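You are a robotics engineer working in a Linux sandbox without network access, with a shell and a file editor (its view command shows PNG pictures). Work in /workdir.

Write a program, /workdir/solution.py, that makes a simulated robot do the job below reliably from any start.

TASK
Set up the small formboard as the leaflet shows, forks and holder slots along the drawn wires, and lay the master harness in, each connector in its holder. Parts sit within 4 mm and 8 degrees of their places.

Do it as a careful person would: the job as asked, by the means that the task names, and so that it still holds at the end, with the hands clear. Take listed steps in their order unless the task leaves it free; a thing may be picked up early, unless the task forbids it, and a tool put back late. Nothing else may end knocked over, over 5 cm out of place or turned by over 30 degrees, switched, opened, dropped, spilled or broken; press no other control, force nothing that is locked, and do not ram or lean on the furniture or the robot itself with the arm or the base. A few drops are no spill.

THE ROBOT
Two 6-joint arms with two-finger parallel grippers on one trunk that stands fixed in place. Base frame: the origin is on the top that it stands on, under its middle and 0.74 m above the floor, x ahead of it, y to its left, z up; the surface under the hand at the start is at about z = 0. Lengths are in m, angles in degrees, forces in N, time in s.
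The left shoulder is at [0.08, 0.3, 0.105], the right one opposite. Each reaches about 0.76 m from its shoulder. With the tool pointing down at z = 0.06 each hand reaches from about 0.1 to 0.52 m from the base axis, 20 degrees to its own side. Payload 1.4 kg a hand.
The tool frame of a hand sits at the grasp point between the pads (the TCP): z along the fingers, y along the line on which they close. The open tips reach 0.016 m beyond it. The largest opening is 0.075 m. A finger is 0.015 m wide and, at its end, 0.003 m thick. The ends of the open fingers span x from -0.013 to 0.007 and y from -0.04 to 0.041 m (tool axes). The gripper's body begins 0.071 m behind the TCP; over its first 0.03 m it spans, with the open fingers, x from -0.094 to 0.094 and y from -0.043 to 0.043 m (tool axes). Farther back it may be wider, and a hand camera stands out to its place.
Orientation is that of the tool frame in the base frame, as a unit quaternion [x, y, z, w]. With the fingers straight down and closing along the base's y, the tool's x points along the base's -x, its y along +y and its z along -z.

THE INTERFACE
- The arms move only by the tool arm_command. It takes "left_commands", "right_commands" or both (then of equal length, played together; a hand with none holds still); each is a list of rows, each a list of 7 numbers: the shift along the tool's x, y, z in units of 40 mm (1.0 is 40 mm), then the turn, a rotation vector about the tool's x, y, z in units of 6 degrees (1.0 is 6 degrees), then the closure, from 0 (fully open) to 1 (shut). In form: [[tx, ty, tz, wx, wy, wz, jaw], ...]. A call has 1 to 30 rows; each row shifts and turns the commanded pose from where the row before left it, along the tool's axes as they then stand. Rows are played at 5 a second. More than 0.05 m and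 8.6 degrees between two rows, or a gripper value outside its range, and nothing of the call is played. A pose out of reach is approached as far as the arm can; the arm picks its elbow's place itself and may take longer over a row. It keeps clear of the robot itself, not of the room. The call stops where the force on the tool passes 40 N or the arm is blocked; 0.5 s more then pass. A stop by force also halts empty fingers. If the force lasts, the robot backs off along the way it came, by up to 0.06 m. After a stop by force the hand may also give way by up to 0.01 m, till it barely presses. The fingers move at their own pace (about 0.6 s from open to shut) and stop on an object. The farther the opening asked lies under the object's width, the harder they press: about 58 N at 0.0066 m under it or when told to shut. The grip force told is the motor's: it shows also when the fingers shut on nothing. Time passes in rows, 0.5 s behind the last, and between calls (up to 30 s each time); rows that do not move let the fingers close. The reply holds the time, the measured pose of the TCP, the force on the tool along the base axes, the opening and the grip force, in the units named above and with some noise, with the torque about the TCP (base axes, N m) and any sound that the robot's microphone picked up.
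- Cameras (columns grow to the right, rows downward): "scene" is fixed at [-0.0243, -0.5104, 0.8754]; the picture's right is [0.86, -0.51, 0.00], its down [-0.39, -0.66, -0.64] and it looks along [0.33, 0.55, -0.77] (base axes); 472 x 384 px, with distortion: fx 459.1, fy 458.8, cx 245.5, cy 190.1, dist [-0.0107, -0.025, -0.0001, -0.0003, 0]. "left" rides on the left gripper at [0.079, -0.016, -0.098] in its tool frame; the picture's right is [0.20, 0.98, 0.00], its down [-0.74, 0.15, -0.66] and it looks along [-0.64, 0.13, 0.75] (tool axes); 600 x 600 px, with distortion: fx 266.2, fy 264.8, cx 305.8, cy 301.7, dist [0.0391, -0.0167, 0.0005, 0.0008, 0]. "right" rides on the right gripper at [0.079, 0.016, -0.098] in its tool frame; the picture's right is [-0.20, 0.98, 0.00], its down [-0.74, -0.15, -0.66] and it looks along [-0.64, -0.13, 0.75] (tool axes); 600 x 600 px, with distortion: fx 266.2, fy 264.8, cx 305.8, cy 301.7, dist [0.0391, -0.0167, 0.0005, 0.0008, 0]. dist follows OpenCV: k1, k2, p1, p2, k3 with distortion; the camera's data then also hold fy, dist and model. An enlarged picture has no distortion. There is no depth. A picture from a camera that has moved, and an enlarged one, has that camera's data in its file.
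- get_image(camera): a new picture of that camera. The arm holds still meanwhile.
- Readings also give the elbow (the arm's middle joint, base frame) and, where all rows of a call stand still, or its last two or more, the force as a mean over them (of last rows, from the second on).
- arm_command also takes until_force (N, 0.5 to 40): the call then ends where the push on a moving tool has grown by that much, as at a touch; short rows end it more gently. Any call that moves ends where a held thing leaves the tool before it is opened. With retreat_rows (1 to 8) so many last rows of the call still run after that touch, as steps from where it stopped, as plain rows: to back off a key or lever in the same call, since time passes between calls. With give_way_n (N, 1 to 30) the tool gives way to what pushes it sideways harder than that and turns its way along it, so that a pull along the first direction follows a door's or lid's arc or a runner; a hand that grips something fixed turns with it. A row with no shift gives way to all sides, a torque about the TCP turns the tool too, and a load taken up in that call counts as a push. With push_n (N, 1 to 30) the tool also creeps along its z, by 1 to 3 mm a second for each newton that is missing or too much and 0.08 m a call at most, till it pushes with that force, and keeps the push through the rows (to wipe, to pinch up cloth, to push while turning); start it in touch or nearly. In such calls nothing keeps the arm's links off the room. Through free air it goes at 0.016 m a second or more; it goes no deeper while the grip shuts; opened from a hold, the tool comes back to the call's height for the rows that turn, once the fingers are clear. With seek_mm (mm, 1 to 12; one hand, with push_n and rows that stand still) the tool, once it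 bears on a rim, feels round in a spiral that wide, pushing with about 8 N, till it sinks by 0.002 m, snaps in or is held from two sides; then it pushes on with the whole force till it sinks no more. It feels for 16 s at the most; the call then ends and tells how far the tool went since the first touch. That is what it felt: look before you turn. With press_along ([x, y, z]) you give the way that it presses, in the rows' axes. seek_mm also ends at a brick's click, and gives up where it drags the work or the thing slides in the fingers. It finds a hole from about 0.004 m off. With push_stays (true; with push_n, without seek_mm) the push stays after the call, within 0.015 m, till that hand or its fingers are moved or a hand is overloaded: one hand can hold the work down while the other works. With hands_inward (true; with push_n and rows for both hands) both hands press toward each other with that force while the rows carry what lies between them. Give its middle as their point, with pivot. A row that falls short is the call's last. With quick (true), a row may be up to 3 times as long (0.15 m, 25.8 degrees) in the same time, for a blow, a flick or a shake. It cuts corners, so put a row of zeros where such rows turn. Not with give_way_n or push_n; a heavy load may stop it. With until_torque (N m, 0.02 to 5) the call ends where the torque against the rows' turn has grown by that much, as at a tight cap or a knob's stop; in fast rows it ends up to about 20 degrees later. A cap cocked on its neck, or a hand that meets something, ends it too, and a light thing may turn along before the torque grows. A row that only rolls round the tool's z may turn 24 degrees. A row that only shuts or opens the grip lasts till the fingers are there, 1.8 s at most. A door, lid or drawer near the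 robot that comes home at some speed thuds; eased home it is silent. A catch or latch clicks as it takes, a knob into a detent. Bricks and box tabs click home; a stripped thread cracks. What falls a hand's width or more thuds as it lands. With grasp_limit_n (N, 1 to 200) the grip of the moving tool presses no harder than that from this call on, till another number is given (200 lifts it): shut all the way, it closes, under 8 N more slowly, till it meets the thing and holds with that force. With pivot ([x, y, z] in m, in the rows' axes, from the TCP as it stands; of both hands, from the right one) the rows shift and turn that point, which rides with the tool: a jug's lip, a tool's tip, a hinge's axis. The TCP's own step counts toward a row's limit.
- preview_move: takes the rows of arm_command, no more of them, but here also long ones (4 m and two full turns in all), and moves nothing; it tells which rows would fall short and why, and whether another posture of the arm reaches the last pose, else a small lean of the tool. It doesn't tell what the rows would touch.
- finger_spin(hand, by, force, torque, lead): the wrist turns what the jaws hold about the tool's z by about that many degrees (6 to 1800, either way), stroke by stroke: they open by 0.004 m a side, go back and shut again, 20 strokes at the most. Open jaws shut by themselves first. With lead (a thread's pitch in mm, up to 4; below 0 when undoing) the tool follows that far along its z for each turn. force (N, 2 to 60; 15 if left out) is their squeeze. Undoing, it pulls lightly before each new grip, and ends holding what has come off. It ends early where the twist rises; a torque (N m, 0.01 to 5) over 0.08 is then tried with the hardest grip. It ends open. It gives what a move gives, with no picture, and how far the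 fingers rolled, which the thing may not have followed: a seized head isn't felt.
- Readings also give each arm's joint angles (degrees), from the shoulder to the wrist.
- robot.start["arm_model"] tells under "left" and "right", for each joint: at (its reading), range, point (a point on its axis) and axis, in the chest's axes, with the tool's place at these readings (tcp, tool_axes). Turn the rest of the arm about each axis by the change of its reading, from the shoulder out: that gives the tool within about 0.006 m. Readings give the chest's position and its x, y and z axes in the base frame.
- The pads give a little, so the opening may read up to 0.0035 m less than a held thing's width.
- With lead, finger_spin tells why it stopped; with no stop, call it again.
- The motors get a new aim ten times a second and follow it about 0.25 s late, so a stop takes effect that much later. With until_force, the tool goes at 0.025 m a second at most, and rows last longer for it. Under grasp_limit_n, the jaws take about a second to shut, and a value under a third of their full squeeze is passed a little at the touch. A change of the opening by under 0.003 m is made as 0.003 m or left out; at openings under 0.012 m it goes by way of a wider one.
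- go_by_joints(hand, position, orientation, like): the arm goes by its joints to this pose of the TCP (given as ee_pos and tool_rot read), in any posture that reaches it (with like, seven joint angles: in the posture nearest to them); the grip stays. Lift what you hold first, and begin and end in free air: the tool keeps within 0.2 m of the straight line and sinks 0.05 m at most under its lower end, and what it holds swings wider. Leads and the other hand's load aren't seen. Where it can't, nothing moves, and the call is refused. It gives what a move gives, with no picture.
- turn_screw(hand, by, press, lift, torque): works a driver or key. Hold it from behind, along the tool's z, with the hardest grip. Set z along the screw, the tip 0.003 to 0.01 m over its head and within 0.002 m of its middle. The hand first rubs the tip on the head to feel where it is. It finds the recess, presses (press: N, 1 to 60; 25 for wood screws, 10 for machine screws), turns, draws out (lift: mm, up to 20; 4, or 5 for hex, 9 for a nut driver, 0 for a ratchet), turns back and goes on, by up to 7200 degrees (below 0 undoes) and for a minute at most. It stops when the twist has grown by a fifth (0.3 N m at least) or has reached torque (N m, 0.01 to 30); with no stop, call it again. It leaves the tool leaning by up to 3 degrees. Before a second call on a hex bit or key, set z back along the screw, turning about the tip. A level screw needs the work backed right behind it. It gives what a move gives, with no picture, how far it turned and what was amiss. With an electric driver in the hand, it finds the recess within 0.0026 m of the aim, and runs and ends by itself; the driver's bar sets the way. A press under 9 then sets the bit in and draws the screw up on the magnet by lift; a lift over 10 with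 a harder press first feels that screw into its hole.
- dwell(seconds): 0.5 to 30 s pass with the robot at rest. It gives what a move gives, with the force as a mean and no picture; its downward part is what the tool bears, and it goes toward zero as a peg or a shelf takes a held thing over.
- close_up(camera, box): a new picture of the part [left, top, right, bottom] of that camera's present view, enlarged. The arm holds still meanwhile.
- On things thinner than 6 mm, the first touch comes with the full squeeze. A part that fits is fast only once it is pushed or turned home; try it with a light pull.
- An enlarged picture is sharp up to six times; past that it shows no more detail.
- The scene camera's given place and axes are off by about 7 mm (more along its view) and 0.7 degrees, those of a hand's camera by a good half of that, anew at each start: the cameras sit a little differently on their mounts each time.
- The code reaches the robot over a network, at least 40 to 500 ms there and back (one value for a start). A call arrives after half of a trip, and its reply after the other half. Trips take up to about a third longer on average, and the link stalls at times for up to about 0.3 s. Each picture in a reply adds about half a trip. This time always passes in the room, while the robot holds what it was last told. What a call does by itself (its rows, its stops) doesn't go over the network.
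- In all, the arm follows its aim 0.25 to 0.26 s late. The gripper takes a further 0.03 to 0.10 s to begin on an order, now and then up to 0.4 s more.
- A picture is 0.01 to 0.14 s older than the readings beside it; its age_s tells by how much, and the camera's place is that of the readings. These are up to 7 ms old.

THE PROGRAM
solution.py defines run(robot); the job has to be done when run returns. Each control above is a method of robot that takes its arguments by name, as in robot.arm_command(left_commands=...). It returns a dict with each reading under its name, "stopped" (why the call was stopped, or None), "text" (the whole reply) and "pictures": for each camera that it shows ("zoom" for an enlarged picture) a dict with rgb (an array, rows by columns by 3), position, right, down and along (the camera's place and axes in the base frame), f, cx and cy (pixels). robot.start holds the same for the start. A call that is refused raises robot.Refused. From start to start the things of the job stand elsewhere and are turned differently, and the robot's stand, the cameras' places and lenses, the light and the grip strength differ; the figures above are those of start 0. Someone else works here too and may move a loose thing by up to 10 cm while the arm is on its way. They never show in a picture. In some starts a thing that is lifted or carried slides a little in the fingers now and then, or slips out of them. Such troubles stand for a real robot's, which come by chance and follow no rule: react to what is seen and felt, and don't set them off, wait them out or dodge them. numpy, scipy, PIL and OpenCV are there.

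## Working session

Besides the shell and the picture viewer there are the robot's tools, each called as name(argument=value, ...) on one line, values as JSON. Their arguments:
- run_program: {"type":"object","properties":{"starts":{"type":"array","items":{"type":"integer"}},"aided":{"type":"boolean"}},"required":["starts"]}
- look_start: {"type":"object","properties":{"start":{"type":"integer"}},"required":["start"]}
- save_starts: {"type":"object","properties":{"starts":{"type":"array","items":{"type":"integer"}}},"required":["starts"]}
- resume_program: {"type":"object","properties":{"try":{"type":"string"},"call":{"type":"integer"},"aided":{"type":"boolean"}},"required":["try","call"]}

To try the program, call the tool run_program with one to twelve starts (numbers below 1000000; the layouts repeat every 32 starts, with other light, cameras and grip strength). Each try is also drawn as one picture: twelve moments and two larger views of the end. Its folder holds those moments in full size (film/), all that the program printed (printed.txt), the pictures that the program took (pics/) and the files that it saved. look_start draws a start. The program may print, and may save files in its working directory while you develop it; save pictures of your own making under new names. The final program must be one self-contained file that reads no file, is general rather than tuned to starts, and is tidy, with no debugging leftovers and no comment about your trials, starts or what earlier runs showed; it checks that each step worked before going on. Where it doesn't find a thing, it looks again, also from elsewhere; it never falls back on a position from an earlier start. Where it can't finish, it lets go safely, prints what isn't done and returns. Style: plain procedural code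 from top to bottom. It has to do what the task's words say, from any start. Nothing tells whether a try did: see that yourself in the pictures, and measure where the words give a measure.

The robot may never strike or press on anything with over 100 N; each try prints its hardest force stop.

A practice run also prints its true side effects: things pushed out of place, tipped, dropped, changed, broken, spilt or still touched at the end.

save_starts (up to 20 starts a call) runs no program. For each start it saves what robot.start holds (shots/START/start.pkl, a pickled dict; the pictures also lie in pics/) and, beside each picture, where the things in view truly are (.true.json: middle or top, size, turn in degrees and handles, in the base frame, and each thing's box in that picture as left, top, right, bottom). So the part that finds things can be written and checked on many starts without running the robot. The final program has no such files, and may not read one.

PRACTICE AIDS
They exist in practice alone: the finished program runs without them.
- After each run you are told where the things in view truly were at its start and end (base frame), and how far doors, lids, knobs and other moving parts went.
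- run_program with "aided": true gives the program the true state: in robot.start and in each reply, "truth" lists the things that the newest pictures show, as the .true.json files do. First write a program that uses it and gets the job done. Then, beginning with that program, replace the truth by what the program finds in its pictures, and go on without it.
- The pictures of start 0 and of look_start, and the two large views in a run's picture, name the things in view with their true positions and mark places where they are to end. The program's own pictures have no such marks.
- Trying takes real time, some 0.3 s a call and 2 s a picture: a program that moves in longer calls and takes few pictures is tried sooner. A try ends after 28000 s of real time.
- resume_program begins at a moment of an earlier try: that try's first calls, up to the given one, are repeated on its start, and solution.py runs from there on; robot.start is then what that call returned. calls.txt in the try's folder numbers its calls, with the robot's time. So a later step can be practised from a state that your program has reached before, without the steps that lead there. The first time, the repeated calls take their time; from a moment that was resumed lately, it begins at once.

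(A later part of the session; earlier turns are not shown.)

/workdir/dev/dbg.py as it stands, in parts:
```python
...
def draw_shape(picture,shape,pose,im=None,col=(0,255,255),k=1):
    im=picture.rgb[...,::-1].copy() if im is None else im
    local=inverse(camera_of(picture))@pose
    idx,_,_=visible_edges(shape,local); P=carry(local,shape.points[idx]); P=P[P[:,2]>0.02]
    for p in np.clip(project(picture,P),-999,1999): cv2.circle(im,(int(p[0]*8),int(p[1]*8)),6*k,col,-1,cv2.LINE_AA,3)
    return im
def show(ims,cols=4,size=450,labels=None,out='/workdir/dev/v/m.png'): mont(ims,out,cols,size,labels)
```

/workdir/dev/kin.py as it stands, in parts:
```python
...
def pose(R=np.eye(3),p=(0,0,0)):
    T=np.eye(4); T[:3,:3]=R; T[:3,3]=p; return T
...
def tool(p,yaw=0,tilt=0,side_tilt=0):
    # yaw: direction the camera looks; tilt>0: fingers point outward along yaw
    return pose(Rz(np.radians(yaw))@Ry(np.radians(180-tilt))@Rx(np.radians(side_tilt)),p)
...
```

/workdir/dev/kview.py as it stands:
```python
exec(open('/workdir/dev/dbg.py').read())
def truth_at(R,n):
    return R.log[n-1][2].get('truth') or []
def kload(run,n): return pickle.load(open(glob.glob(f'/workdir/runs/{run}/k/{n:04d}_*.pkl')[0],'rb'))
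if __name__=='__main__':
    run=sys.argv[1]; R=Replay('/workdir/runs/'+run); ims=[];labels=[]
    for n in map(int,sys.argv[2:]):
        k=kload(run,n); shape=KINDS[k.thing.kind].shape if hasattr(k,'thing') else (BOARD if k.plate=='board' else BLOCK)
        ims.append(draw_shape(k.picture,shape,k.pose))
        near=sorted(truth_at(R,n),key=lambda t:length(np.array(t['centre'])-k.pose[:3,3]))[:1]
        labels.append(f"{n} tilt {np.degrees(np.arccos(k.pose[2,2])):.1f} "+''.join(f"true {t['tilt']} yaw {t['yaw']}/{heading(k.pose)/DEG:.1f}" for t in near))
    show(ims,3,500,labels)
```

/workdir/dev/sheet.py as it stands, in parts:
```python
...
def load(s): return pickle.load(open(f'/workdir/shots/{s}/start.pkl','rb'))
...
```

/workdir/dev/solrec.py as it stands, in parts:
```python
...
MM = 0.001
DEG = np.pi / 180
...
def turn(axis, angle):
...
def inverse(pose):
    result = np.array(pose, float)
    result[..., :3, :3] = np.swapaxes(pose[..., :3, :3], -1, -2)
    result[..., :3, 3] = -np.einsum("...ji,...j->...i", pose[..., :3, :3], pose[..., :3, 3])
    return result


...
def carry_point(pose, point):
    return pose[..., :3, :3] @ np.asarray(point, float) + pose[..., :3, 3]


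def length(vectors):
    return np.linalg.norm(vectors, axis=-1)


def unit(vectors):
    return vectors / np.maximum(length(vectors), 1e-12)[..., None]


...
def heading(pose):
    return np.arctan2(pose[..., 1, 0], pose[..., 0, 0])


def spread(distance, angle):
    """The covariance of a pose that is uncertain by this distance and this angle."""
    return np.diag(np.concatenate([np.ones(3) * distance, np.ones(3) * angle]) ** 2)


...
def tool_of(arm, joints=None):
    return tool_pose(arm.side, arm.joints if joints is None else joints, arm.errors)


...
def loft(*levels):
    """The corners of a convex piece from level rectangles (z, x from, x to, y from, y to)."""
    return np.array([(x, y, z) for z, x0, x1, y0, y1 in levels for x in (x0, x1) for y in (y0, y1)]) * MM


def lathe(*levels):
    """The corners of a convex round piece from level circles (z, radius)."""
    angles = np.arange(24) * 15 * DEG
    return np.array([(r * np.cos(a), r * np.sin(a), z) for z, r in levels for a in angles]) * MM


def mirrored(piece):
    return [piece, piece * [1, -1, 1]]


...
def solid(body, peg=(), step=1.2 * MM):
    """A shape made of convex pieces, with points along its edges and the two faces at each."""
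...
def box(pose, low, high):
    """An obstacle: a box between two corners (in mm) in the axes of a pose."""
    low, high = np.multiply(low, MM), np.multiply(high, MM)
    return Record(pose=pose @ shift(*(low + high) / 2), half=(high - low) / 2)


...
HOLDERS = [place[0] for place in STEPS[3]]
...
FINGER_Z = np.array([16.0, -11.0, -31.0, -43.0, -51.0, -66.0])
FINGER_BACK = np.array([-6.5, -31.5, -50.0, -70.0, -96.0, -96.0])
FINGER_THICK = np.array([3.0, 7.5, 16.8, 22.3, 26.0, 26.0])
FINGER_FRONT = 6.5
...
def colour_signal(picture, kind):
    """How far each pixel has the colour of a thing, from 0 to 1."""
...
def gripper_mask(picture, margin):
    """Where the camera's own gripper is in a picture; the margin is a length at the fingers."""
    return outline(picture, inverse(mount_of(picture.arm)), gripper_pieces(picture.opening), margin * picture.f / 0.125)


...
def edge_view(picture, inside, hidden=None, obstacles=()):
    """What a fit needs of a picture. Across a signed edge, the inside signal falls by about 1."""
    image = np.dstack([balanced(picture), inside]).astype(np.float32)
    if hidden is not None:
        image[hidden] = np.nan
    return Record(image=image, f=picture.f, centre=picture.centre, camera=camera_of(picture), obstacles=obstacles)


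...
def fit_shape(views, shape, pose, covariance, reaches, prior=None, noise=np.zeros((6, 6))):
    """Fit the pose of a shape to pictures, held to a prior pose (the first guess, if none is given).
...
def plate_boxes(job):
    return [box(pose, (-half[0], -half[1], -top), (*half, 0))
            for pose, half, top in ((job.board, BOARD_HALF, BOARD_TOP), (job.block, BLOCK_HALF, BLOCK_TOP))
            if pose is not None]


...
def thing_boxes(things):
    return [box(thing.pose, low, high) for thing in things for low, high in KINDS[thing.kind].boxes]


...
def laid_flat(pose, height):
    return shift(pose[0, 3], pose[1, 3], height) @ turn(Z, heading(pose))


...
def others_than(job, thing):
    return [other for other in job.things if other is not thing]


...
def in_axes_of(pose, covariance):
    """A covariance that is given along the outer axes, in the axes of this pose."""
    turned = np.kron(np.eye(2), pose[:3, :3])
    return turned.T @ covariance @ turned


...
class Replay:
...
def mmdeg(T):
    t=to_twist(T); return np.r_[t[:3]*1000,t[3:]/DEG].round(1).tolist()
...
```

View /workdir/dev/v/m.png

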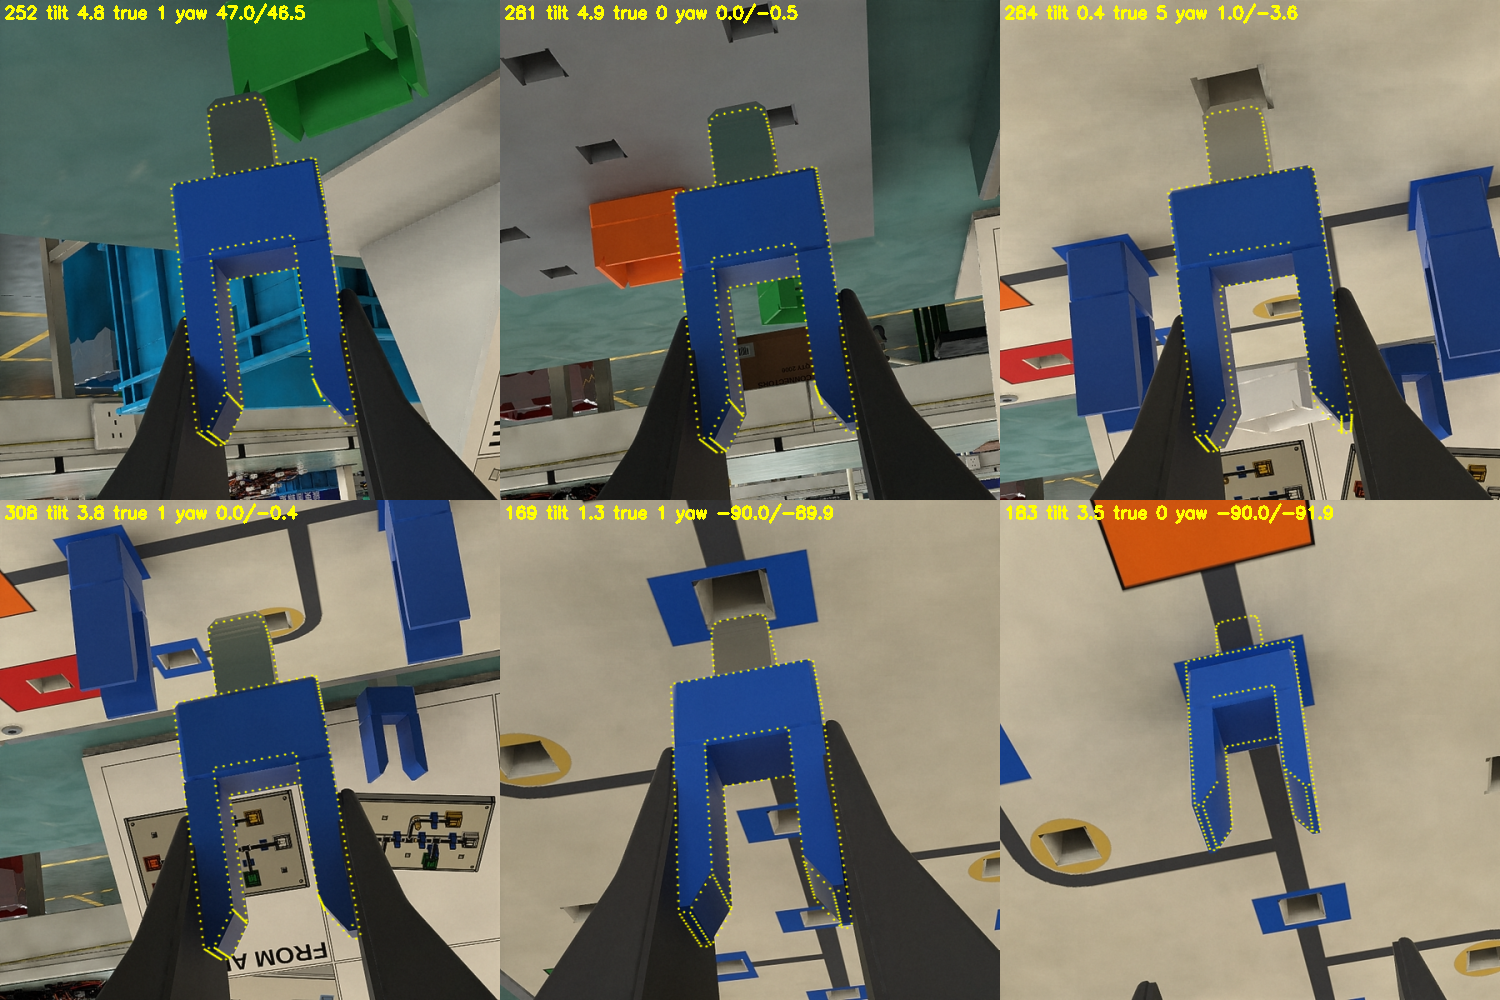

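```bash
cd /workdir/dev; cat dims.py; python3 - <<'E'
import sys; sys.argv=['x']
__name__='x'
exec(open('/workdir/dev/kview.py').read())
ims=[]
for run,n in (('010_start1',284),('010_start1',169),('010_start3',397),('010_start1',567),('010_start1',597),('010_start1',654)):
    fs=sorted(glob.glob(f'/workdir/runs/{run}/k/*_load.pkl'),key=lambda f:abs(int(f[-13:-9])-n)); k=pickle.load(open(fs[0],'rb')); print(fs[0])
    ims.append(k.picture.rgb[...,::-1].copy())
show(ims,3,600)
E
```

```text
exec(open('/workdir/dev/dbg.py').read())
which=sys.argv[1]
data=[]
for r in (24,14,6,11):
    job=load_job(f'/workdir/runs/009_start{r}/job.pkl')
    for _,kind,t,pose,m in pickle.load(open(f'/tmp/fits{r}.pkl','rb')):
        if m<0.3 or (kind if kind not in HOLDERS else 'holder')!=which: continue
        if which=='fork' and t['tilt']<3 and len(data)%3: 
            if np.random.default_rng(len(data)+r).random()<0.6: continue
        pics=[p for u,p in job.close if u['centre']==t['centre']][0]
        data.append([[part_view(job,p,kind,t['p']) for p in pics],pose,t,job.to_mine])
data=data[:16]
P={'fork':dict(x=7.0,y=11.5,top=40.0,floor=14.0,wall=5.0,knee=30.0,rim=1.0),'post':dict(radius=7.5,top=39.0,knee=30.0,crown=4.0),
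   'holder':dict(x=18.5,y=16.5,top=25.0,floor=7.0,wall=3.5,knee=19.0,rim=1.0,slot=7.0,flare=2.5)}[which]
P.update(ph=5.0,pl=14.0,pc=2.0,pt=4.0)
make={'fork':fork_pieces,'post':post_pieces,'holder':holder_pieces}[which]
def shape_of(P):
    q={k:v for k,v in P.items() if k not in('ph','pl','pc','pt')}; h,t=P['ph'],P['pt']
    return solid(make(**q),[loft((0,-h,h,-h,h),(P['pc']-P['pl'],-h,h,-h,h),(-P['pl'],-t,t,-t,t))])
def score(P,upd=False):
    sh=shape_of(P); s=[]
    for d in data:
        f=fit_shape(d[0],sh,d[1],spread(4*MM,10*DEG),(5,3) if upd else (4,),noise=spread(0.7*MM,0.15*DEG)); s.append(f.match)
        if upd: d[1]=f.pose
    return np.mean(s)
for sweep,step in enumerate((0.8,0.5,0.25,0.12)):
    best=score(P,True); best=score(P)
    for k in P:
        st=step*(2.5 if k in('knee','floor','pc') else 1)
        for sg in (1,-1):
            moved=False
            for n in range(6):
                Q=dict(P); Q[k]+=sg*st
                if Q[k]<0.15: break
                s=score(Q)
                if s>best: best,P,moved=s,Q,True
                else: break
            if moved: break
    print(which,round(best,3),{k:round(v,2) for k,v in P.items()},flush=True)
score(P,True)
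print('z',[round(float(d[1][2,3]*1000),1) for d in data if d[2]['tilt']<1])
/workdir/runs/010_start1/k/0284_load.pkl
/workdir/runs/010_start1/k/0169_load.pkl
/workdir/runs/010_start3/k/0398_load.pkl
/workdir/runs/010_start1/k/0568_load.pkl
/workdir/runs/010_start1/k/0596_load.pkl
/workdir/runs/010_start1/k/0653_load.pkl
```

View /workdir/dev/v/m.png

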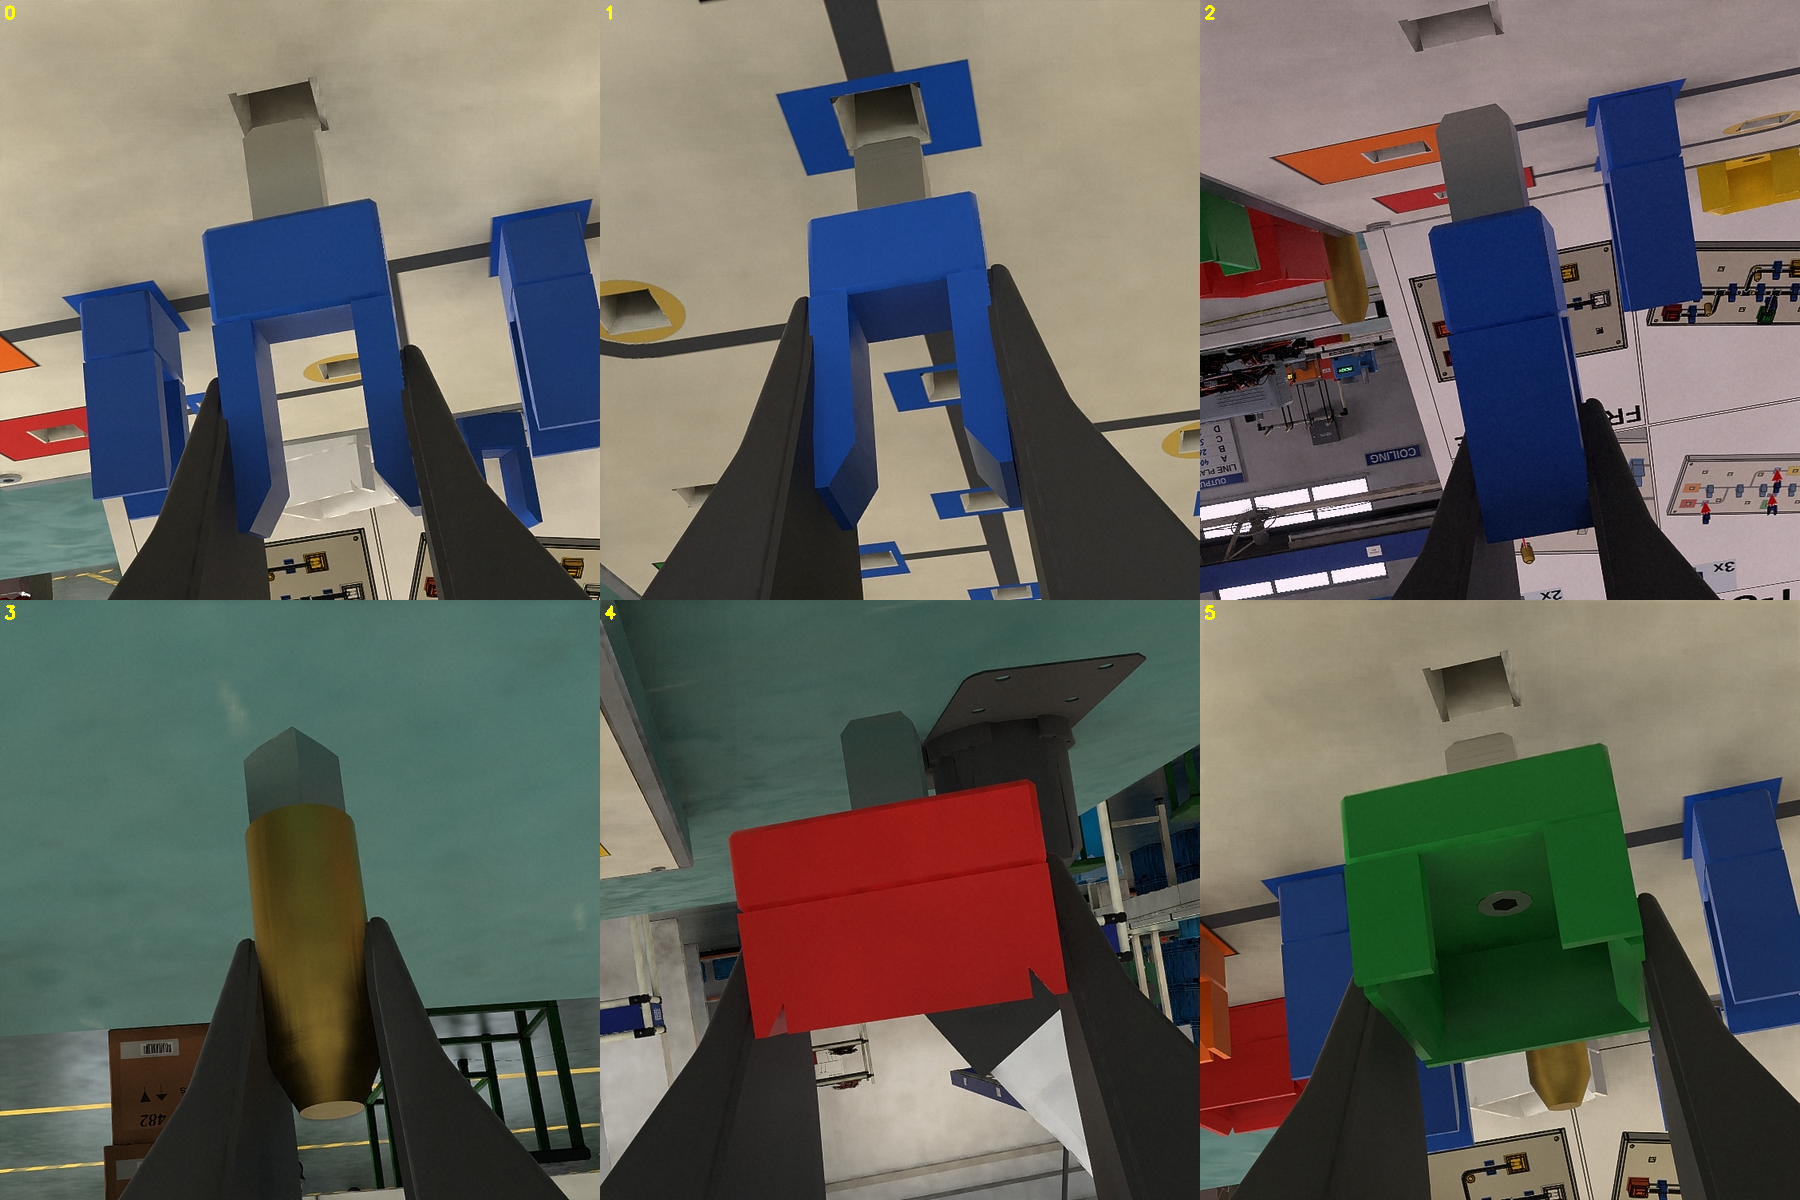

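```bash
cd /workdir/dev; cat > dims2.py <<'E'
__name__='x'
exec(open('/workdir/dev/kview.py').read())
which=sys.argv[1]
def finger_boxes(arm,tool):
    inner=arm.opening/2/MM+1
    return [box(tool@turn(X,0),(back,*sorted((s*inner,s*(inner+th))),z1),(FINGER_FRONT+1,0,z0)) if 0 else
            box(tool,(back,min(s*inner,s*(inner+th)),z1),(FINGER_FRONT+1,max(s*inner,s*(inner+th)),z0))
            for z0,z1,back,th in zip(FINGER_Z,FINGER_Z[1:],FINGER_BACK[1:],FINGER_THICK[1:]) for s in(-1,1)]
data=[]
for run in ('010_start1','010_start3'):
    fs=sorted(glob.glob(f'/workdir/runs/{run}/k/*.pkl')); prev=None
    for f in fs:
        tag=f.split('_')[-1]
        if tag=='load.pkl' and prev[0]=='refit.pkl':
            k=pickle.load(open(f,'rb')); kind=k.thing.kind
            if (kind if kind not in HOLDERS else 'holder')==which:
                p=k.picture; tool=tool_of(p.arm,p.joints); pose=tool@k.thing.in_hand
                v=edge_view(p,colour_signal(p,kind),None,finger_boxes(p.arm,tool))
                cov=in_axes_of(k.thing.in_hand,spread([1*MM,0.6*MM,1*MM],[0.7*DEG,0.6*DEG,0.7*DEG]))
                if kind=='post': cov[5,5]=(10*DEG)**2
                data.append([v,pose,k.pose if kind=='post' else pose,cov,p,True])
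                k=pickle.load(open(prev[1],'rb')); p=k.picture
                if k.pose[2,3]<0.017:
                    v=edge_view(p,colour_signal(p,kind),gripper_mask(p,2*MM),plate_boxes(k.job)+thing_boxes(others_than(k.job,k.thing)))
                    data.append([v,laid_flat(k.pose,0.014),k.pose,spread([3*MM,3*MM,0.7*MM],[0.2*DEG,0.2*DEG,5*DEG]),p,False])
        prev=(tag,f)
data=data[:26]; print(len(data))
def bev(x,y,z,b):
    return np.vstack([loft((b,-x,x,b-y,y-b),(z-b,-x,x,b-y,y-b)),loft((b,b-x,x-b,-y,y),(z-b,b-x,x-b,-y,y)),loft((0,b-x,x-b,b-y,y-b),(z,b-x,x-b,b-y,y-b))])
def fork(x,y,top,floor,wall,knee,rim,b):
    return [bev(x,y,floor,b)]+mirrored(loft((floor,-x,x,y-wall,y),(knee,-x,x,y-wall,y),(top,-x,x,y-rim,y)))
def post(radius,top,knee,crown): return [lathe((0,radius),(knee,radius),(top,crown))]
def holder(x,y,top,floor,wall,knee,rim,slot,b):
    walls=[(floor,wall),(knee,wall),(top,rim)]
    return ([bev(x,y,floor,b),loft(*[(z,-x,w-x,wall-y,y-wall) for z,w in walls])]+mirrored(loft(*[(z,-x,x,y-w,y) for z,w in walls]))+mirrored(loft(*[(z,x-w,x,slot,y-wall) for z,w in walls])))
P={'fork':dict(x=7.0,y=11.5,top=40.0,floor=13.0,wall=5.0,knee=34.0,rim=1.5,b=0.7),'post':dict(radius=7.5,top=39.0,knee=32.0,crown=4.0),
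   'holder':dict(x=18.5,y=16.5,top=25.0,floor=9.0,wall=4.0,knee=20.0,rim=1.5,slot=7.5,b=0.7)}[which]
P.update(ph=4.75,pl=14.0,pc=2.5,pt=3.5)
def shape_of(P):
    q={k:v for k,v in P.items() if k not in('ph','pl','pc','pt')}; h,t=P['ph'],P['pt']
    return solid(globals()[which](**q),[loft((0,-h,h,-h,h),(P['pc']-P['pl'],-h,h,-h,h),(-P['pl'],-t,t,-t,t))])
def score(P,upd=False):
    sh=shape_of(P); s=[]
    for d in data:
        f=fit_shape([d[0]],sh,d[2],d[3]/16,(12,8,5,3) if upd else (4,),prior=d[1]); s.append(f.match)
        if upd: d[2]=f.pose
    return np.mean(s)
for sweep,step in enumerate((0.5,0.3,0.2,0.1)):
    best=score(P,True); best=score(P)
    for k in P:
        st=step*(2 if k in('knee','pc') else 1)
        for sg in (1,-1):
            moved=False
            for n in range(6):
                Q=dict(P); Q[k]+=sg*st
                if Q[k]<0.15: break
                s=score(Q)
                if s>best: best,P,moved=s,Q,True
                else: break
            if moved: break
    print(which,round(best,3),{k:round(v,2) for k,v in P.items()},flush=True)
score(P,True); sh=shape_of(P)
out=[]
for d in data:
    if d[5]:
        c=d[3].copy(); c[:3,:3]*=6; c[3:,3:]*=30
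        f=fit_shape([d[0]],sh,d[1] if which!='post' else d[2],c,(20,14,9,6,4,3,2)); out.append(mmdeg(inverse(d[1])@f.pose)+[round(f.match,2)])
print(np.array(out))
sel=[d for d in data if d[5]][:6]
show([draw_shape(d[4],sh,d[2]) for d in sel],3,600,out=f'/workdir/dev/v/{which}.png')
E
(python3 dims2.py fork > /tmp/f.txt 2>&1; python3 dims2.py post > /tmp/p.txt 2>&1) & python3 dims2.py holder > /tmp/h.txt 2>&1; wait; cat /tmp/f.txt /tmp/p.txt /tmp/h.txt
```

```text
26
fork 0.644 {'x': 7.0, 'y': 11.5, 'top': 40.0, 'floor': 13.5, 'wall': 5.0, 'knee': 35.0, 'rim': 1.5, 'b': 0.7, 'ph': 4.75, 'pl': 14.5, 'pc': 2.5, 'pt': 3.0}
fork 0.657 {'x': 7.0, 'y': 11.5, 'top': 40.3, 'floor': 13.5, 'wall': 5.0, 'knee': 35.0, 'rim': 1.5, 'b': 0.7, 'ph': 4.75, 'pl': 14.5, 'pc': 1.9, 'pt': 3.0}
fork 0.663 {'x': 7.0, 'y': 11.5, 'top': 40.3, 'floor': 13.3, 'wall': 5.0, 'knee': 34.6, 'rim': 1.5, 'b': 0.7, 'ph': 4.75, 'pl': 14.5, 'pc': 2.3, 'pt': 3.0}
fork 0.669 {'x': 7.0, 'y': 11.5, 'top': 40.1, 'floor': 13.3, 'wall': 5.0, 'knee': 34.8, 'rim': 1.5, 'b': 0.7, 'ph': 4.75, 'pl': 14.5, 'pc': 2.1, 'pt': 2.9}
[[-0.7  -0.9   0.6  -0.8  -0.4  -0.1   0.75]
 [-1.6   0.7  -1.1  -0.    0.5  -0.1   0.75]
 [-0.3   0.8  -0.3   0.4   0.5   0.2   0.65]
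 [-0.3   0.7  -1.2   0.3   0.9  -0.1   0.69]
 [ 0.9   0.5  -0.   -0.2   0.6  -0.6   0.67]
 [ 1.7   0.3   1.2  -0.7   0.7  -0.4   0.65]
 [-0.2   0.4  -0.8  -0.4   0.7   0.    0.74]
 [ 0.8   0.4  -0.4  -0.3   0.8  -0.6   0.64]
 [ 1.    0.5  -0.8  -0.2   0.5   0.1   0.72]
 [ 0.3   0.5   0.2  -0.1   0.8  -0.5   0.64]
 [-0.1   0.7  -0.5   0.2   0.1   0.2   0.73]
 [-0.3   0.1   0.2   0.1   0.   -0.1   0.68]
 [-1.1  -0.3  -0.6  -0.   -0.2   1.3   0.56]
 [-0.3  -0.8  -1.4  -1.5  -0.1  -0.2   0.65]
 [-0.8  -0.1   0.3  -1.2  -0.   -0.2   0.7 ]
 [ 0.7   0.5   0.2   0.5   0.2   0.3   0.67]
 [ 0.1   0.3  -0.5   1.1  -0.3  -0.2   0.67]]
9
post 0.6 {'radius': 7.5, 'top': 39.5, 'knee': 32.0, 'crown': 4.0, 'ph': 4.75, 'pl': 14.5, 'pc': 2.5, 'pt': 3.0}
post 0.61 {'radius': 7.5, 'top': 39.2, 'knee': 31.4, 'crown': 4.0, 'ph': 4.75, 'pl': 14.5, 'pc': 2.5, 'pt': 3.0}
post 0.613 {'radius': 7.5, 'top': 39.2, 'knee': 31.4, 'crown': 4.0, 'ph': 4.75, 'pl': 14.5, 'pc': 2.5, 'pt': 3.0}
post 0.615 {'radius': 7.5, 'top': 39.2, 'knee': 31.4, 'crown': 4.0, 'ph': 4.75, 'pl': 14.5, 'pc': 2.3, 'pt': 3.0}
[[ -0.8    0.7   -0.1   -0.2   -0.6    0.3    0.72]
 [ -0.5    1.1    0.3   -0.5   -0.5    0.5    0.76]
 [ -1.2   -1.4   -0.7   -2.9    1.   -40.6    0.32]
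 [  0.2   -0.2   -1.6   -0.    -0.1    1.1    0.61]
 [  0.4   -0.2   -2.5    0.6   -0.3   -0.7    0.63]]
24
holder 0.572 {'x': 18.5, 'y': 16.5, 'top': 25.0, 'floor': 10.0, 'wall': 1.0, 'knee': 20.0, 'rim': 1.5, 'slot': 7.5, 'b': 0.7, 'ph': 4.75, 'pl': 14.0, 'pc': 3.5, 'pt': 3.5}
holder 0.577 {'x': 18.5, 'y': 16.5, 'top': 25.0, 'floor': 10.0, 'wall': 0.7, 'knee': 20.0, 'rim': 1.5, 'slot': 7.5, 'b': 0.7, 'ph': 4.75, 'pl': 14.0, 'pc': 3.5, 'pt': 3.5}
holder 0.603 {'x': 18.5, 'y': 16.5, 'top': 25.0, 'floor': 10.0, 'wall': 0.7, 'knee': 20.0, 'rim': 1.5, 'slot': 7.5, 'b': 0.7, 'ph': 4.75, 'pl': 14.0, 'pc': 3.5, 'pt': 3.5}
holder 0.611 {'x': 18.5, 'y': 16.6, 'top': 25.1, 'floor': 9.9, 'wall': 0.7, 'knee': 20.0, 'rim': 1.5, 'slot': 7.5, 'b': 0.7, 'ph': 4.75, 'pl': 14.0, 'pc': 3.7, 'pt': 3.5}
[[  0.7    0.2   -0.1   -1.3   -0.    -0.2    0.78]
 [  0.     0.7   -1.4    0.1    0.2    0.1    0.7 ]
 [ -0.4   -0.    -0.4    1.5   -1.    -0.4    0.65]
 [ -1.8    0.6   -3.4    0.     5.    -0.5    0.48]
 [  0.6   -0.6   -0.5    0.4    1.9    0.3    0.67]
 [  2.1    0.8  -10.1    0.7   -2.5   -0.8    0.43]
 [  0.    -0.8   -0.4   -0.3   -0.2    0.4    0.72]
 [ -0.4   -0.8   -0.4   -0.4   -0.2    0.3    0.69]
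 [ -0.2   -0.9   -0.9   -0.5    2.2    0.6    0.66]
 [  0.6   -0.8    0.3   -0.2   -0.1    0.5    0.68]
 [ -1.7   -0.6   -0.    -1.    -0.3   -0.5    0.59]
 [  0.3   -0.3    2.5   -1.    -0.4   -0.3    0.75]
 [  0.1   -0.9    2.2   -1.1    0.3   -0.5    0.76]
 [  0.1    0.1    0.9   -0.1    0.4    0.     0.67]
 [  0.3    0.1   -1.2   -0.     1.    -0.4    0.64]
 [  0.8    0.3    0.3    0.2   -2.1    0.     0.7 ]
 [  0.3   -0.5   -0.4   -0.2   -0.6    0.8    0.76]]
```

```bash
cd /workdir/dev; cat > hv.py <<'E'
sys_argv=None
src=open('/workdir/dev/dims2.py').read()
import sys; sys.argv=['x','holder']
exec(src[:src.index('for sweep')].replace('data=data[:26]','pass'))
P.update(floor=10,wall=4,knee=20,rim=1.5,pl=14.4,pc=2.3,pt=3)
score(P,True); sh=shape_of(P)
sel=[d for d in data if d[5]]
print([round(float(np.degrees(np.arccos(unit(carry_point(inverse(d[2]),d[0].camera[:3,3]))[2])))) for d in sel])
sel=sorted(sel,key=lambda d:-unit(carry_point(inverse(d[2]),d[0].camera[:3,3]))[2])
sel=[sel[i] for i in (0,1,3,5,8,11)]
ims=[]
for d in sel:
    p=d[4]; im=np.clip((p.rgb[...,::-1]/255.)**0.6*300,0,255).astype(np.uint8)
    ims.append(draw_shape(p,sh,d[2],im,k=1))
show(ims,3,640)
E
python3 hv.py
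```

```text
24
[82, 43, 61, 17, 61, 17, 35, 44, 61, 43, 16, 81, 80, 41, 60, 51, 73]
```

View /workdir/dev/v/m.png

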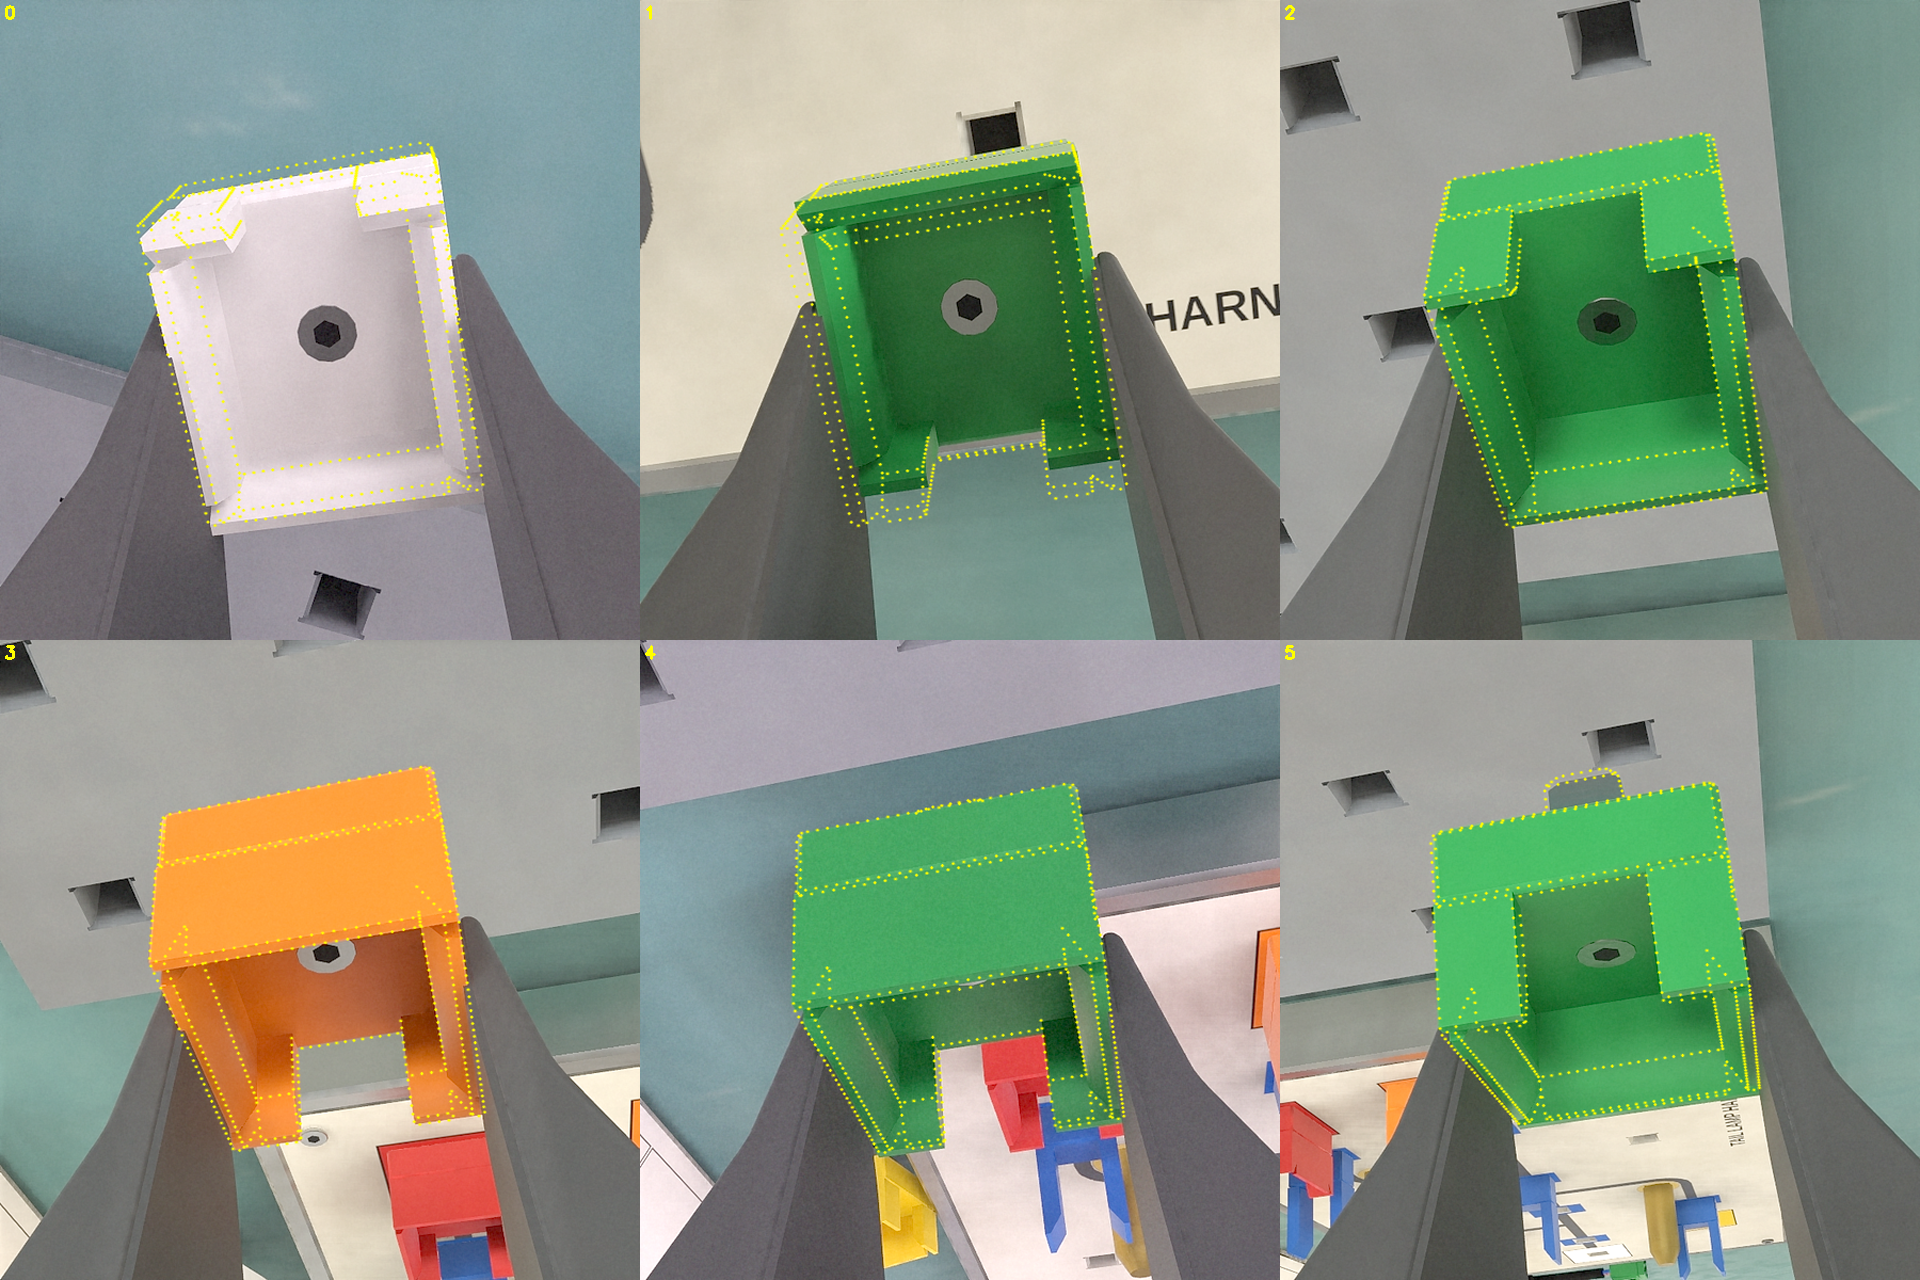

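```bash
cd /workdir/dev; awk -F'[][ ]' '$2>=728 && $2<=759' /tmp/010_start1.txt | cut -c1-150; echo; awk -F'[][ ]' '$2>=530 && $2<=558' /tmp/010_start3.txt | cut -c1-150;  echo; awk -F'[][ ]' '$2>=682 && $2<=699' /tmp/010_start3.txt | cut -c1-250; tail -12 /tmp/010_start3.txt | cut -c1-250; python3 - <<'E'
import sys; sys.argv=['x']
__name__='x'
exec(open('/workdir/dev/kview.py').read())
for run,rng in (('010_start1',range(728,760)),('010_start3',range(530,558)),('010_start3',range(672,699))):
    R=Replay('/workdir/runs/'+run)
    for n in rng:
        f=glob.glob(f'/workdir/runs/{run}/k/{n:04d}_[lr]*.pkl')
        if f:
            k=pickle.load(open(f[0],'rb')); c=carry_point(k.pose,[0,0,0.0055])
            t=sorted(truth_at(R,n),key=lambda t:length(np.array(t['centre'])-c))[0]
            print(n,f[0][-9:],c.round(4),round(np.degrees(np.arccos(k.pose[2,2])),1),round(heading(k.pose)/DEG,1),t['centre'],t['tilt'],t['yaw'])
E
```

```text
[728 1559s]   refit 0.85 283 1015 [0.6, -0.6, -0.0, 0.2, 0.1, 0.1]
[728 1559s] green [0.259 0.128 0.026] t0 r w33 tool -20>-20 -> block [ 0.23 -0.19] c22.5
[730 1568s]   refit 0.81 236 662 [1.3, -0.9, -0.1, -0.0, -0.0, 0.3]
[730 1568s]   gap 0.008 8.2
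[732 1573s]   above off [-1.1  1.5  1. ] ang 0.4 F [0.3, 1.6, 0.8] w 0.049
[735 1578s]   settled off [ 0.   0.1 -1.1] ang 0.3 F [-0.2, -1.3, -0.3] w 0.049
[736 1580s]   down off [-0.2 -0.9  1.7] ang 0.2 F [0.7, 0.2, 0.4] w 0.049
[739 1584s]   settled off [-0.4 -0.  -0.6] ang 0.2 F [0.2, 0.8, -0.5] w 0.049
[740 1586s]   shut off [ 0.3 -1.2  0.1] ang 0.3 F [0.0, -1.3, 0.1] w 0.0322
[742 1590s]   lifted off [0.6 0.9 0.8] ang 0.4 F [1.2, 2.6, 0.2] w 0.0321
[743 1590s]   load 0.52 131 [0.8, 0.5, -6.1, -0.1, -5.7, 0.1]
[743 1590s]   green [0.258 0.129 0.026] t0 r w33 tool -26>-26 -> block [ 0.23 -0.19] c22.0
[747 1607s]   load 0.62 158 [0.1, 0.1, -0.6, -0.2, -0.2, 0.0]
[748 1607s]   plate 0.94 311 [-0.7, 1.5, -1.0, -0.1, -0.1, 0.2]
[749 1611s]   entry off [ 0.  -0.9 -1.3] ang 0.4 F [0.3, -0.4, 0.1] w 0.0321
[750 1612s]   settled off [-0.1  0.5 -0.2] ang 0.3 F [-1.0, -1.8, -0.7] w 0.0321
[751 1614s]   in off [ 1.1  0.5 12.3] ang 0.2 F [0.3, 0.6, 0.1] w 0.0321
[752 1616s]   in off [ 0.5 -0.1  9.1] ang 0.4 F [-0.4, -0.3, 1.3] w 0.0321
[753 1618s]   in off [ 1. -0.  4.] ang 0.2 F [-1.0, -0.5, -0.4] w 0.0321
[754 1620s]   in off [ 0.8 -0.   0.9] ang 0.2 F [-0.1, -0.5, 0.4] w 0.0321
[755 1622s]   pushed off [ 0.7  0.5 -0.3] ang 0.4 F [-1.7, -12.9, 15.2] w 0.0321
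[756 1624s]   opened 0.008 off [-0.1  0.5 -2.5] ang 0.2 F [-0.8, -0.9, 1.8] w 0.0491
[759 1628s]   refit 0.88 280 783 [-1.2, -0.3, -0.9, -0.1, -0.3, -0.0]
[759 1628s] green [ 0.225 -0.195  0.021] t0 r w33 tool 0>0 -> block [ 0.34 -0.08] c13.7

[530 974s]   refit 0.52 62 164 [-0.1, 1.4, -0.9, 4.0, 1.6, -0.1]
[530 974s] white [ 0.32  -0.281  0.014] t0 r w33 tool -20>-20 -> block [ 0.29 -0.19] c3.7
[533 985s]   refit 0.79 265 740 [-1.1, 0.4, 0.4, -0.0, -0.0, 0.4]
[533 985s]   gap 0.008 22.0
[535 988s]   above off [0.2 1.  0.2] ang 0.5 F [-0.2, 0.9, 0.5] w 0.049
[536 990s]   settled off [ 0.   0.3 -0.4] ang 0.2 F [-0.3, 1.6, 1.3] w 0.049
[537 991s]   down off [ 0.5 -0.4 -0.2] ang 0.3 F [0.5, 0.2, -0.8] w 0.049
[537 991s]   settled off [ 0.5 -0.4 -0.2] ang 0.3 F [0.5, 0.2, -0.8] w 0.049
[538 993s]   shut off [ 0.6 -1.2 -0.3] ang 0.3 F [-1.1, 0.6, 0.2] w 0.0323
[540 996s]   lifted off [ 0.1  0.8 -0.2] ang 0.2 F [0.3, -1.4, -1.0] w 0.0323
[541 996s]   load 0.68 162 [-1.6, -0.5, 0.4, -1.3, 0.2, -0.5]
[541 996s]   white [ 0.32  -0.279  0.014] t0 r w33 tool -20>-20 -> board [0.26 0.13] c3.8
[544 1003s]   load 0.55 132 [-0.8, 0.1, -4.5, 0.2, -0.3, 0.1]
[545 1003s]   plate 0.97 638 [0.2, 1.4, -0.1, 0.0, -0.1, -0.1]
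[546 1004s]   entry off [-1.4 -0.9 -1.7] ang 0.3 F [0.5, 1.6, -0.4] w 0.0323
[547 1006s]   settled off [0.4 0.  0.2] ang 0.3 F [-0.5, -1.5, -1.3] w 0.0323
[548 1007s]   in off [ 0.4  0.5 14.4] ang 0.3 F [-0.4, 0.0, -0.3] w 0.0323
[549 1009s]   in off [ 0.7 -0.5  9.7] ang 0.1 F [0.0, 0.2, 0.1] w 0.0323
[550 1010s]   in off [2.1 0.2 9. ] ang 0.7 F [-1.2, 0.8, 4.5] w 0.0323
[551 1012s]   in off [3.9 0.6 8.1] ang 1.5 F [-1.3, -0.3, 7.1] w 0.0323
[552 1014s]   pushed off [4.  0.5 7.4] ang 1.9 F [-2.1, 0.6, 10.7] w 0.0323
[553 1015s]   opened 0.008 off [-2.6 -0.3 -8.9] ang 1.8 F [0.0, 2.8, 0.4] w 0.0494
[556 1018s]   refit 0.43 115 656 [0.9, 1.7, -6.7, -0.6, 1.3, 0.2]
[556 1018s] white [0.265 0.132 0.026] t0 r w33 tool -30>-30 -> block [ 0.46 -0.07] c17.7
[558 1022s]   refit 0.13 37 542 [1.5, 0.7, 0.1, -0.0, 0.2, 0.1]
[558 1022s] orange [ 0.474 -0.283  0.014] t0 r w37 tool 50>50 -> ('orange', 160, 0, 180) [0.33 0.04] c1.9

[682 1209s]   lifted off [-1.5  0.9 -0.9] ang 0.4 F [0.6, 0.0, -1.1] w 0.0321
[683 1209s]   load 0.65 130 [-0.0, 0.3, 1.3, 0.2, -1.1, -0.0]
[683 1209s]   green [ 0.403 -0.073  0.022] t2 r w33 tool 17>19 -> board [0.26 0.13] c8.5
[686 1215s]   load 0.79 162 [2.2, -0.1, -1.7, -0.3, -1.5, -0.4]
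[687 1215s]   plate 0.95 402 [0.1, -0.2, -3.0, -0.2, -0.3, 0.1]
[688 1217s]   entry off [-1.1 -0.6 12. ] ang 0.8 F [-2.6, -6.4, 33.1] w 0.0321
[689 1218s]   settled off [-0.5  0.8 21.3] ang 2.2 F [0.1, -2.4, 14.2] w 0.0321 ["right joints allow a turn about the tool's z of: [150.0, -90.0]", 'stops so far: 1, the hardest at 46 N', 'stopped in row 3 (right hand): the force on the tool passed i
[690 1219s]   in off [-0.8  0.8 37.6] ang 2.4 F [-1.2, -3.5, 19.4] w 0.0321 ["right joints allow a turn about the tool's z of: [150.0, -90.0]", 'stops so far: 1, the hardest at 46 N']
[691 1221s]   in off [-1.2  0.6 36.3] ang 2.7 F [-1.7, -2.8, 23.7] w 0.0321 ["right joints allow a turn about the tool's z of: [150.0, -90.0]", 'stops so far: 1, the hardest at 46 N']
[692 1222s]   in off [-1.3 -0.5 34.1] ang 2.6 F [-1.9, -4.4, 26.3] w 0.0321 ["right joints allow a turn about the tool's z of: [150.0, -90.0]", 'stops so far: 1, the hardest at 46 N']
[693 1224s]   in off [-1.  -0.8 29.8] ang 2.4 F [-3.7, -5.7, 26.7] w 0.0321 ["right joints allow a turn about the tool's z of: [150.0, -90.0]", 'stops so far: 1, the hardest at 46 N']
[694 1226s]   pushed off [ 0.3  2.7 38.5] ang 2.4 F [-1.8, -2.3, 10.8] w 0.0321 ["right joints allow a turn about the tool's z of: [150.0, -90.0]", 'stops so far: 1, the hardest at 46 N']
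[695 1227s]   opened 0.008 off [-0.2 -1.2 -6.4] ang 1.1 F [-0.2, -0.4, 1.3] w 0.0491 ["right joints allow a turn about the tool's z of: [150.0, -90.0]", 'stops so far: 1, the hardest at 46 N']
[697 1229s]   refit 0.09 31 -1229 [-0.2, 0.0, -1.5, 0.7, -0.8, -0.1]
[697 1229s] green [0.265 0.132 0.026] t0 r w33 tool 20>20 -> block [ 0.24 -0.19] c22.5
[699 1232s]   refit 0.06 20 -1229 [-0.0, -1.5, -0.0, 0.2, 0.1, 2.6]
[699 1232s] yellow [0.47  0.145 0.014] t0 r w33 tool 40>40 -> block [ 0.46 -0.07] c18.6
[729 1277s]   pushed off [-0.9  1.6 -1. ] ang 1.1 F [-2.3, -2.8, 10.3] w 0.0323 ["right joints allow a turn about the tool's z of: [190.0, -50.0]", 'stops so far: 1, the hardest at 46 N']
[730 1278s]   opened 0.0035 off [ 0.3 -0.2  0.8] ang 0.4 F [0.6, -0.3, 0.2] w 0.0403 ["right joints allow a turn about the tool's z of: [190.0, -50.0]", 'stops so far: 1, the hardest at 46 N']
[733 1282s]   refit 0.7 250 963 [1.0, 0.6, 0.9, 0.1, -1.3, 0.1]
[733 1282s] harness [0.385 0.613 0.009] t0 l w9 tool 10>10 -> ('harness', 0, 0, 0) [0.32 0.2 ] c1.4
[736 1290s]   refit 0.72 559 [0.2, -0.4, -0.8, 0.4, 0.7, 0.1]
[736 1290s]   gap 0.0055 2.3
[738 1294s]   above off [-0.3  1.2 -1.4] ang 0.3 F [3.9, 3.1, 0.0] w 0.0196 ["left joints allow a turn about the tool's z of: [150.0, -90.0]", 'stops so far: 1, the hardest at 46 N']
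[741 1297s]   settled off [-0.4 -0.9  0.3] ang 0.2 F [1.5, 0.5, -0.1] w 0.0196 ["left joints allow a turn about the tool's z of: [150.0, -90.0]", 'stops so far: 1, the hardest at 46 N']
[742 1299s]   down off [ 0.3 -0.5  3.6] ang 0.4 F [0.7, 1.2, 6.5] w 0.0195 ["left joints allow a turn about the tool's z of: [150.0, -90.0]", 'stops so far: 1, the hardest at 46 N']
[745 1302s]   settled off [ 0.4 -0.8  1.9] ang 0.4 F [-1.0, -1.6, 13.5] w 0.0195 ["left joints allow a turn about the tool's z of: [150.0, -90.0]", 'stops so far: 1, the hardest at 46 N']
[746 1303s]   shut off [-0.4 -1.7  7.3] ang 0.7 F [-1.4, -0.3, 7.3] w 0.0125 ["left joints allow a turn about the tool's z of: [150.0, -90.0]", 'stops so far: 2, the hardest at 46 N', 'stopped in row 1 (left hand): the force on the tool passed its li
[748 1307s]   lifted off [ 0.1 -0.2  0.7] ang 0.2 F [-0.7, 0.1, -0.1] w 0.0 ["left joints allow a turn about the tool's z of: [150.0, -90.0]", 'stops so far: 2, the hardest at 46 N']
728 refit.pkl [0.2584 0.1285 0.0315] 0.3 179.9 [0.27, 0.13, 0.032] 0 0.0
730 refit.pkl [0.2577 0.1288 0.0314] 0.0 -180.0 [0.27, 0.13, 0.032] 0 0.0
743 _load.pkl [0.2495 0.131  0.098 ] 5.9 -179.6 [0.261, 0.132, 0.097] 6 1.0
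747 _load.pkl [ 0.2255 -0.1937  0.0509] 0.3 -90.2 [0.239, -0.193, 0.052] 0 90.0
759 refit.pkl [ 0.2249 -0.1935  0.026 ] 0.3 -90.3 [0.239, -0.192, 0.027] 0 90.0
530 refit.pkl [0.3806 0.1305 0.0306] 4.3 0.6 [0.386, 0.126, 0.039] 0 1.0
533 refit.pkl [ 0.3195 -0.2794  0.0199] 0.0 -62.5 [0.32, -0.284, 0.02] 0 117.0
541 _load.pkl [ 0.3162 -0.2705  0.0926] 1.4 -62.8 [0.317, -0.275, 0.092] 1 116.0
544 _load.pkl [0.2651 0.1329 0.051 ] 0.5 0.8 [0.27, 0.13, 0.056] 1 -180.0
556 refit.pkl [0.2655 0.1339 0.0248] 1.4 0.8 [0.278, 0.131, 0.046] 0 -180.0
672 refit.pkl [ 0.4035 -0.0737  0.0274] 1.7 90.5 [0.406, -0.078, 0.027] 0 -90.0
674 refit.pkl [ 0.4026 -0.0725  0.0271] 2.0 90.7 [0.406, -0.078, 0.027] 0 -90.0
683 _load.pkl [ 0.4021 -0.0799  0.099 ] 1.3 90.7 [0.404, -0.083, 0.098] 1 -90.0
686 _load.pkl [0.2666 0.1315 0.067 ] 2.4 90.3 [0.272, 0.127, 0.07] 2 -90.0
697 refit.pkl [0.2646 0.1319 0.03  ] 1.0 90.6 [0.275, 0.123, 0.042] 47 177.0
```

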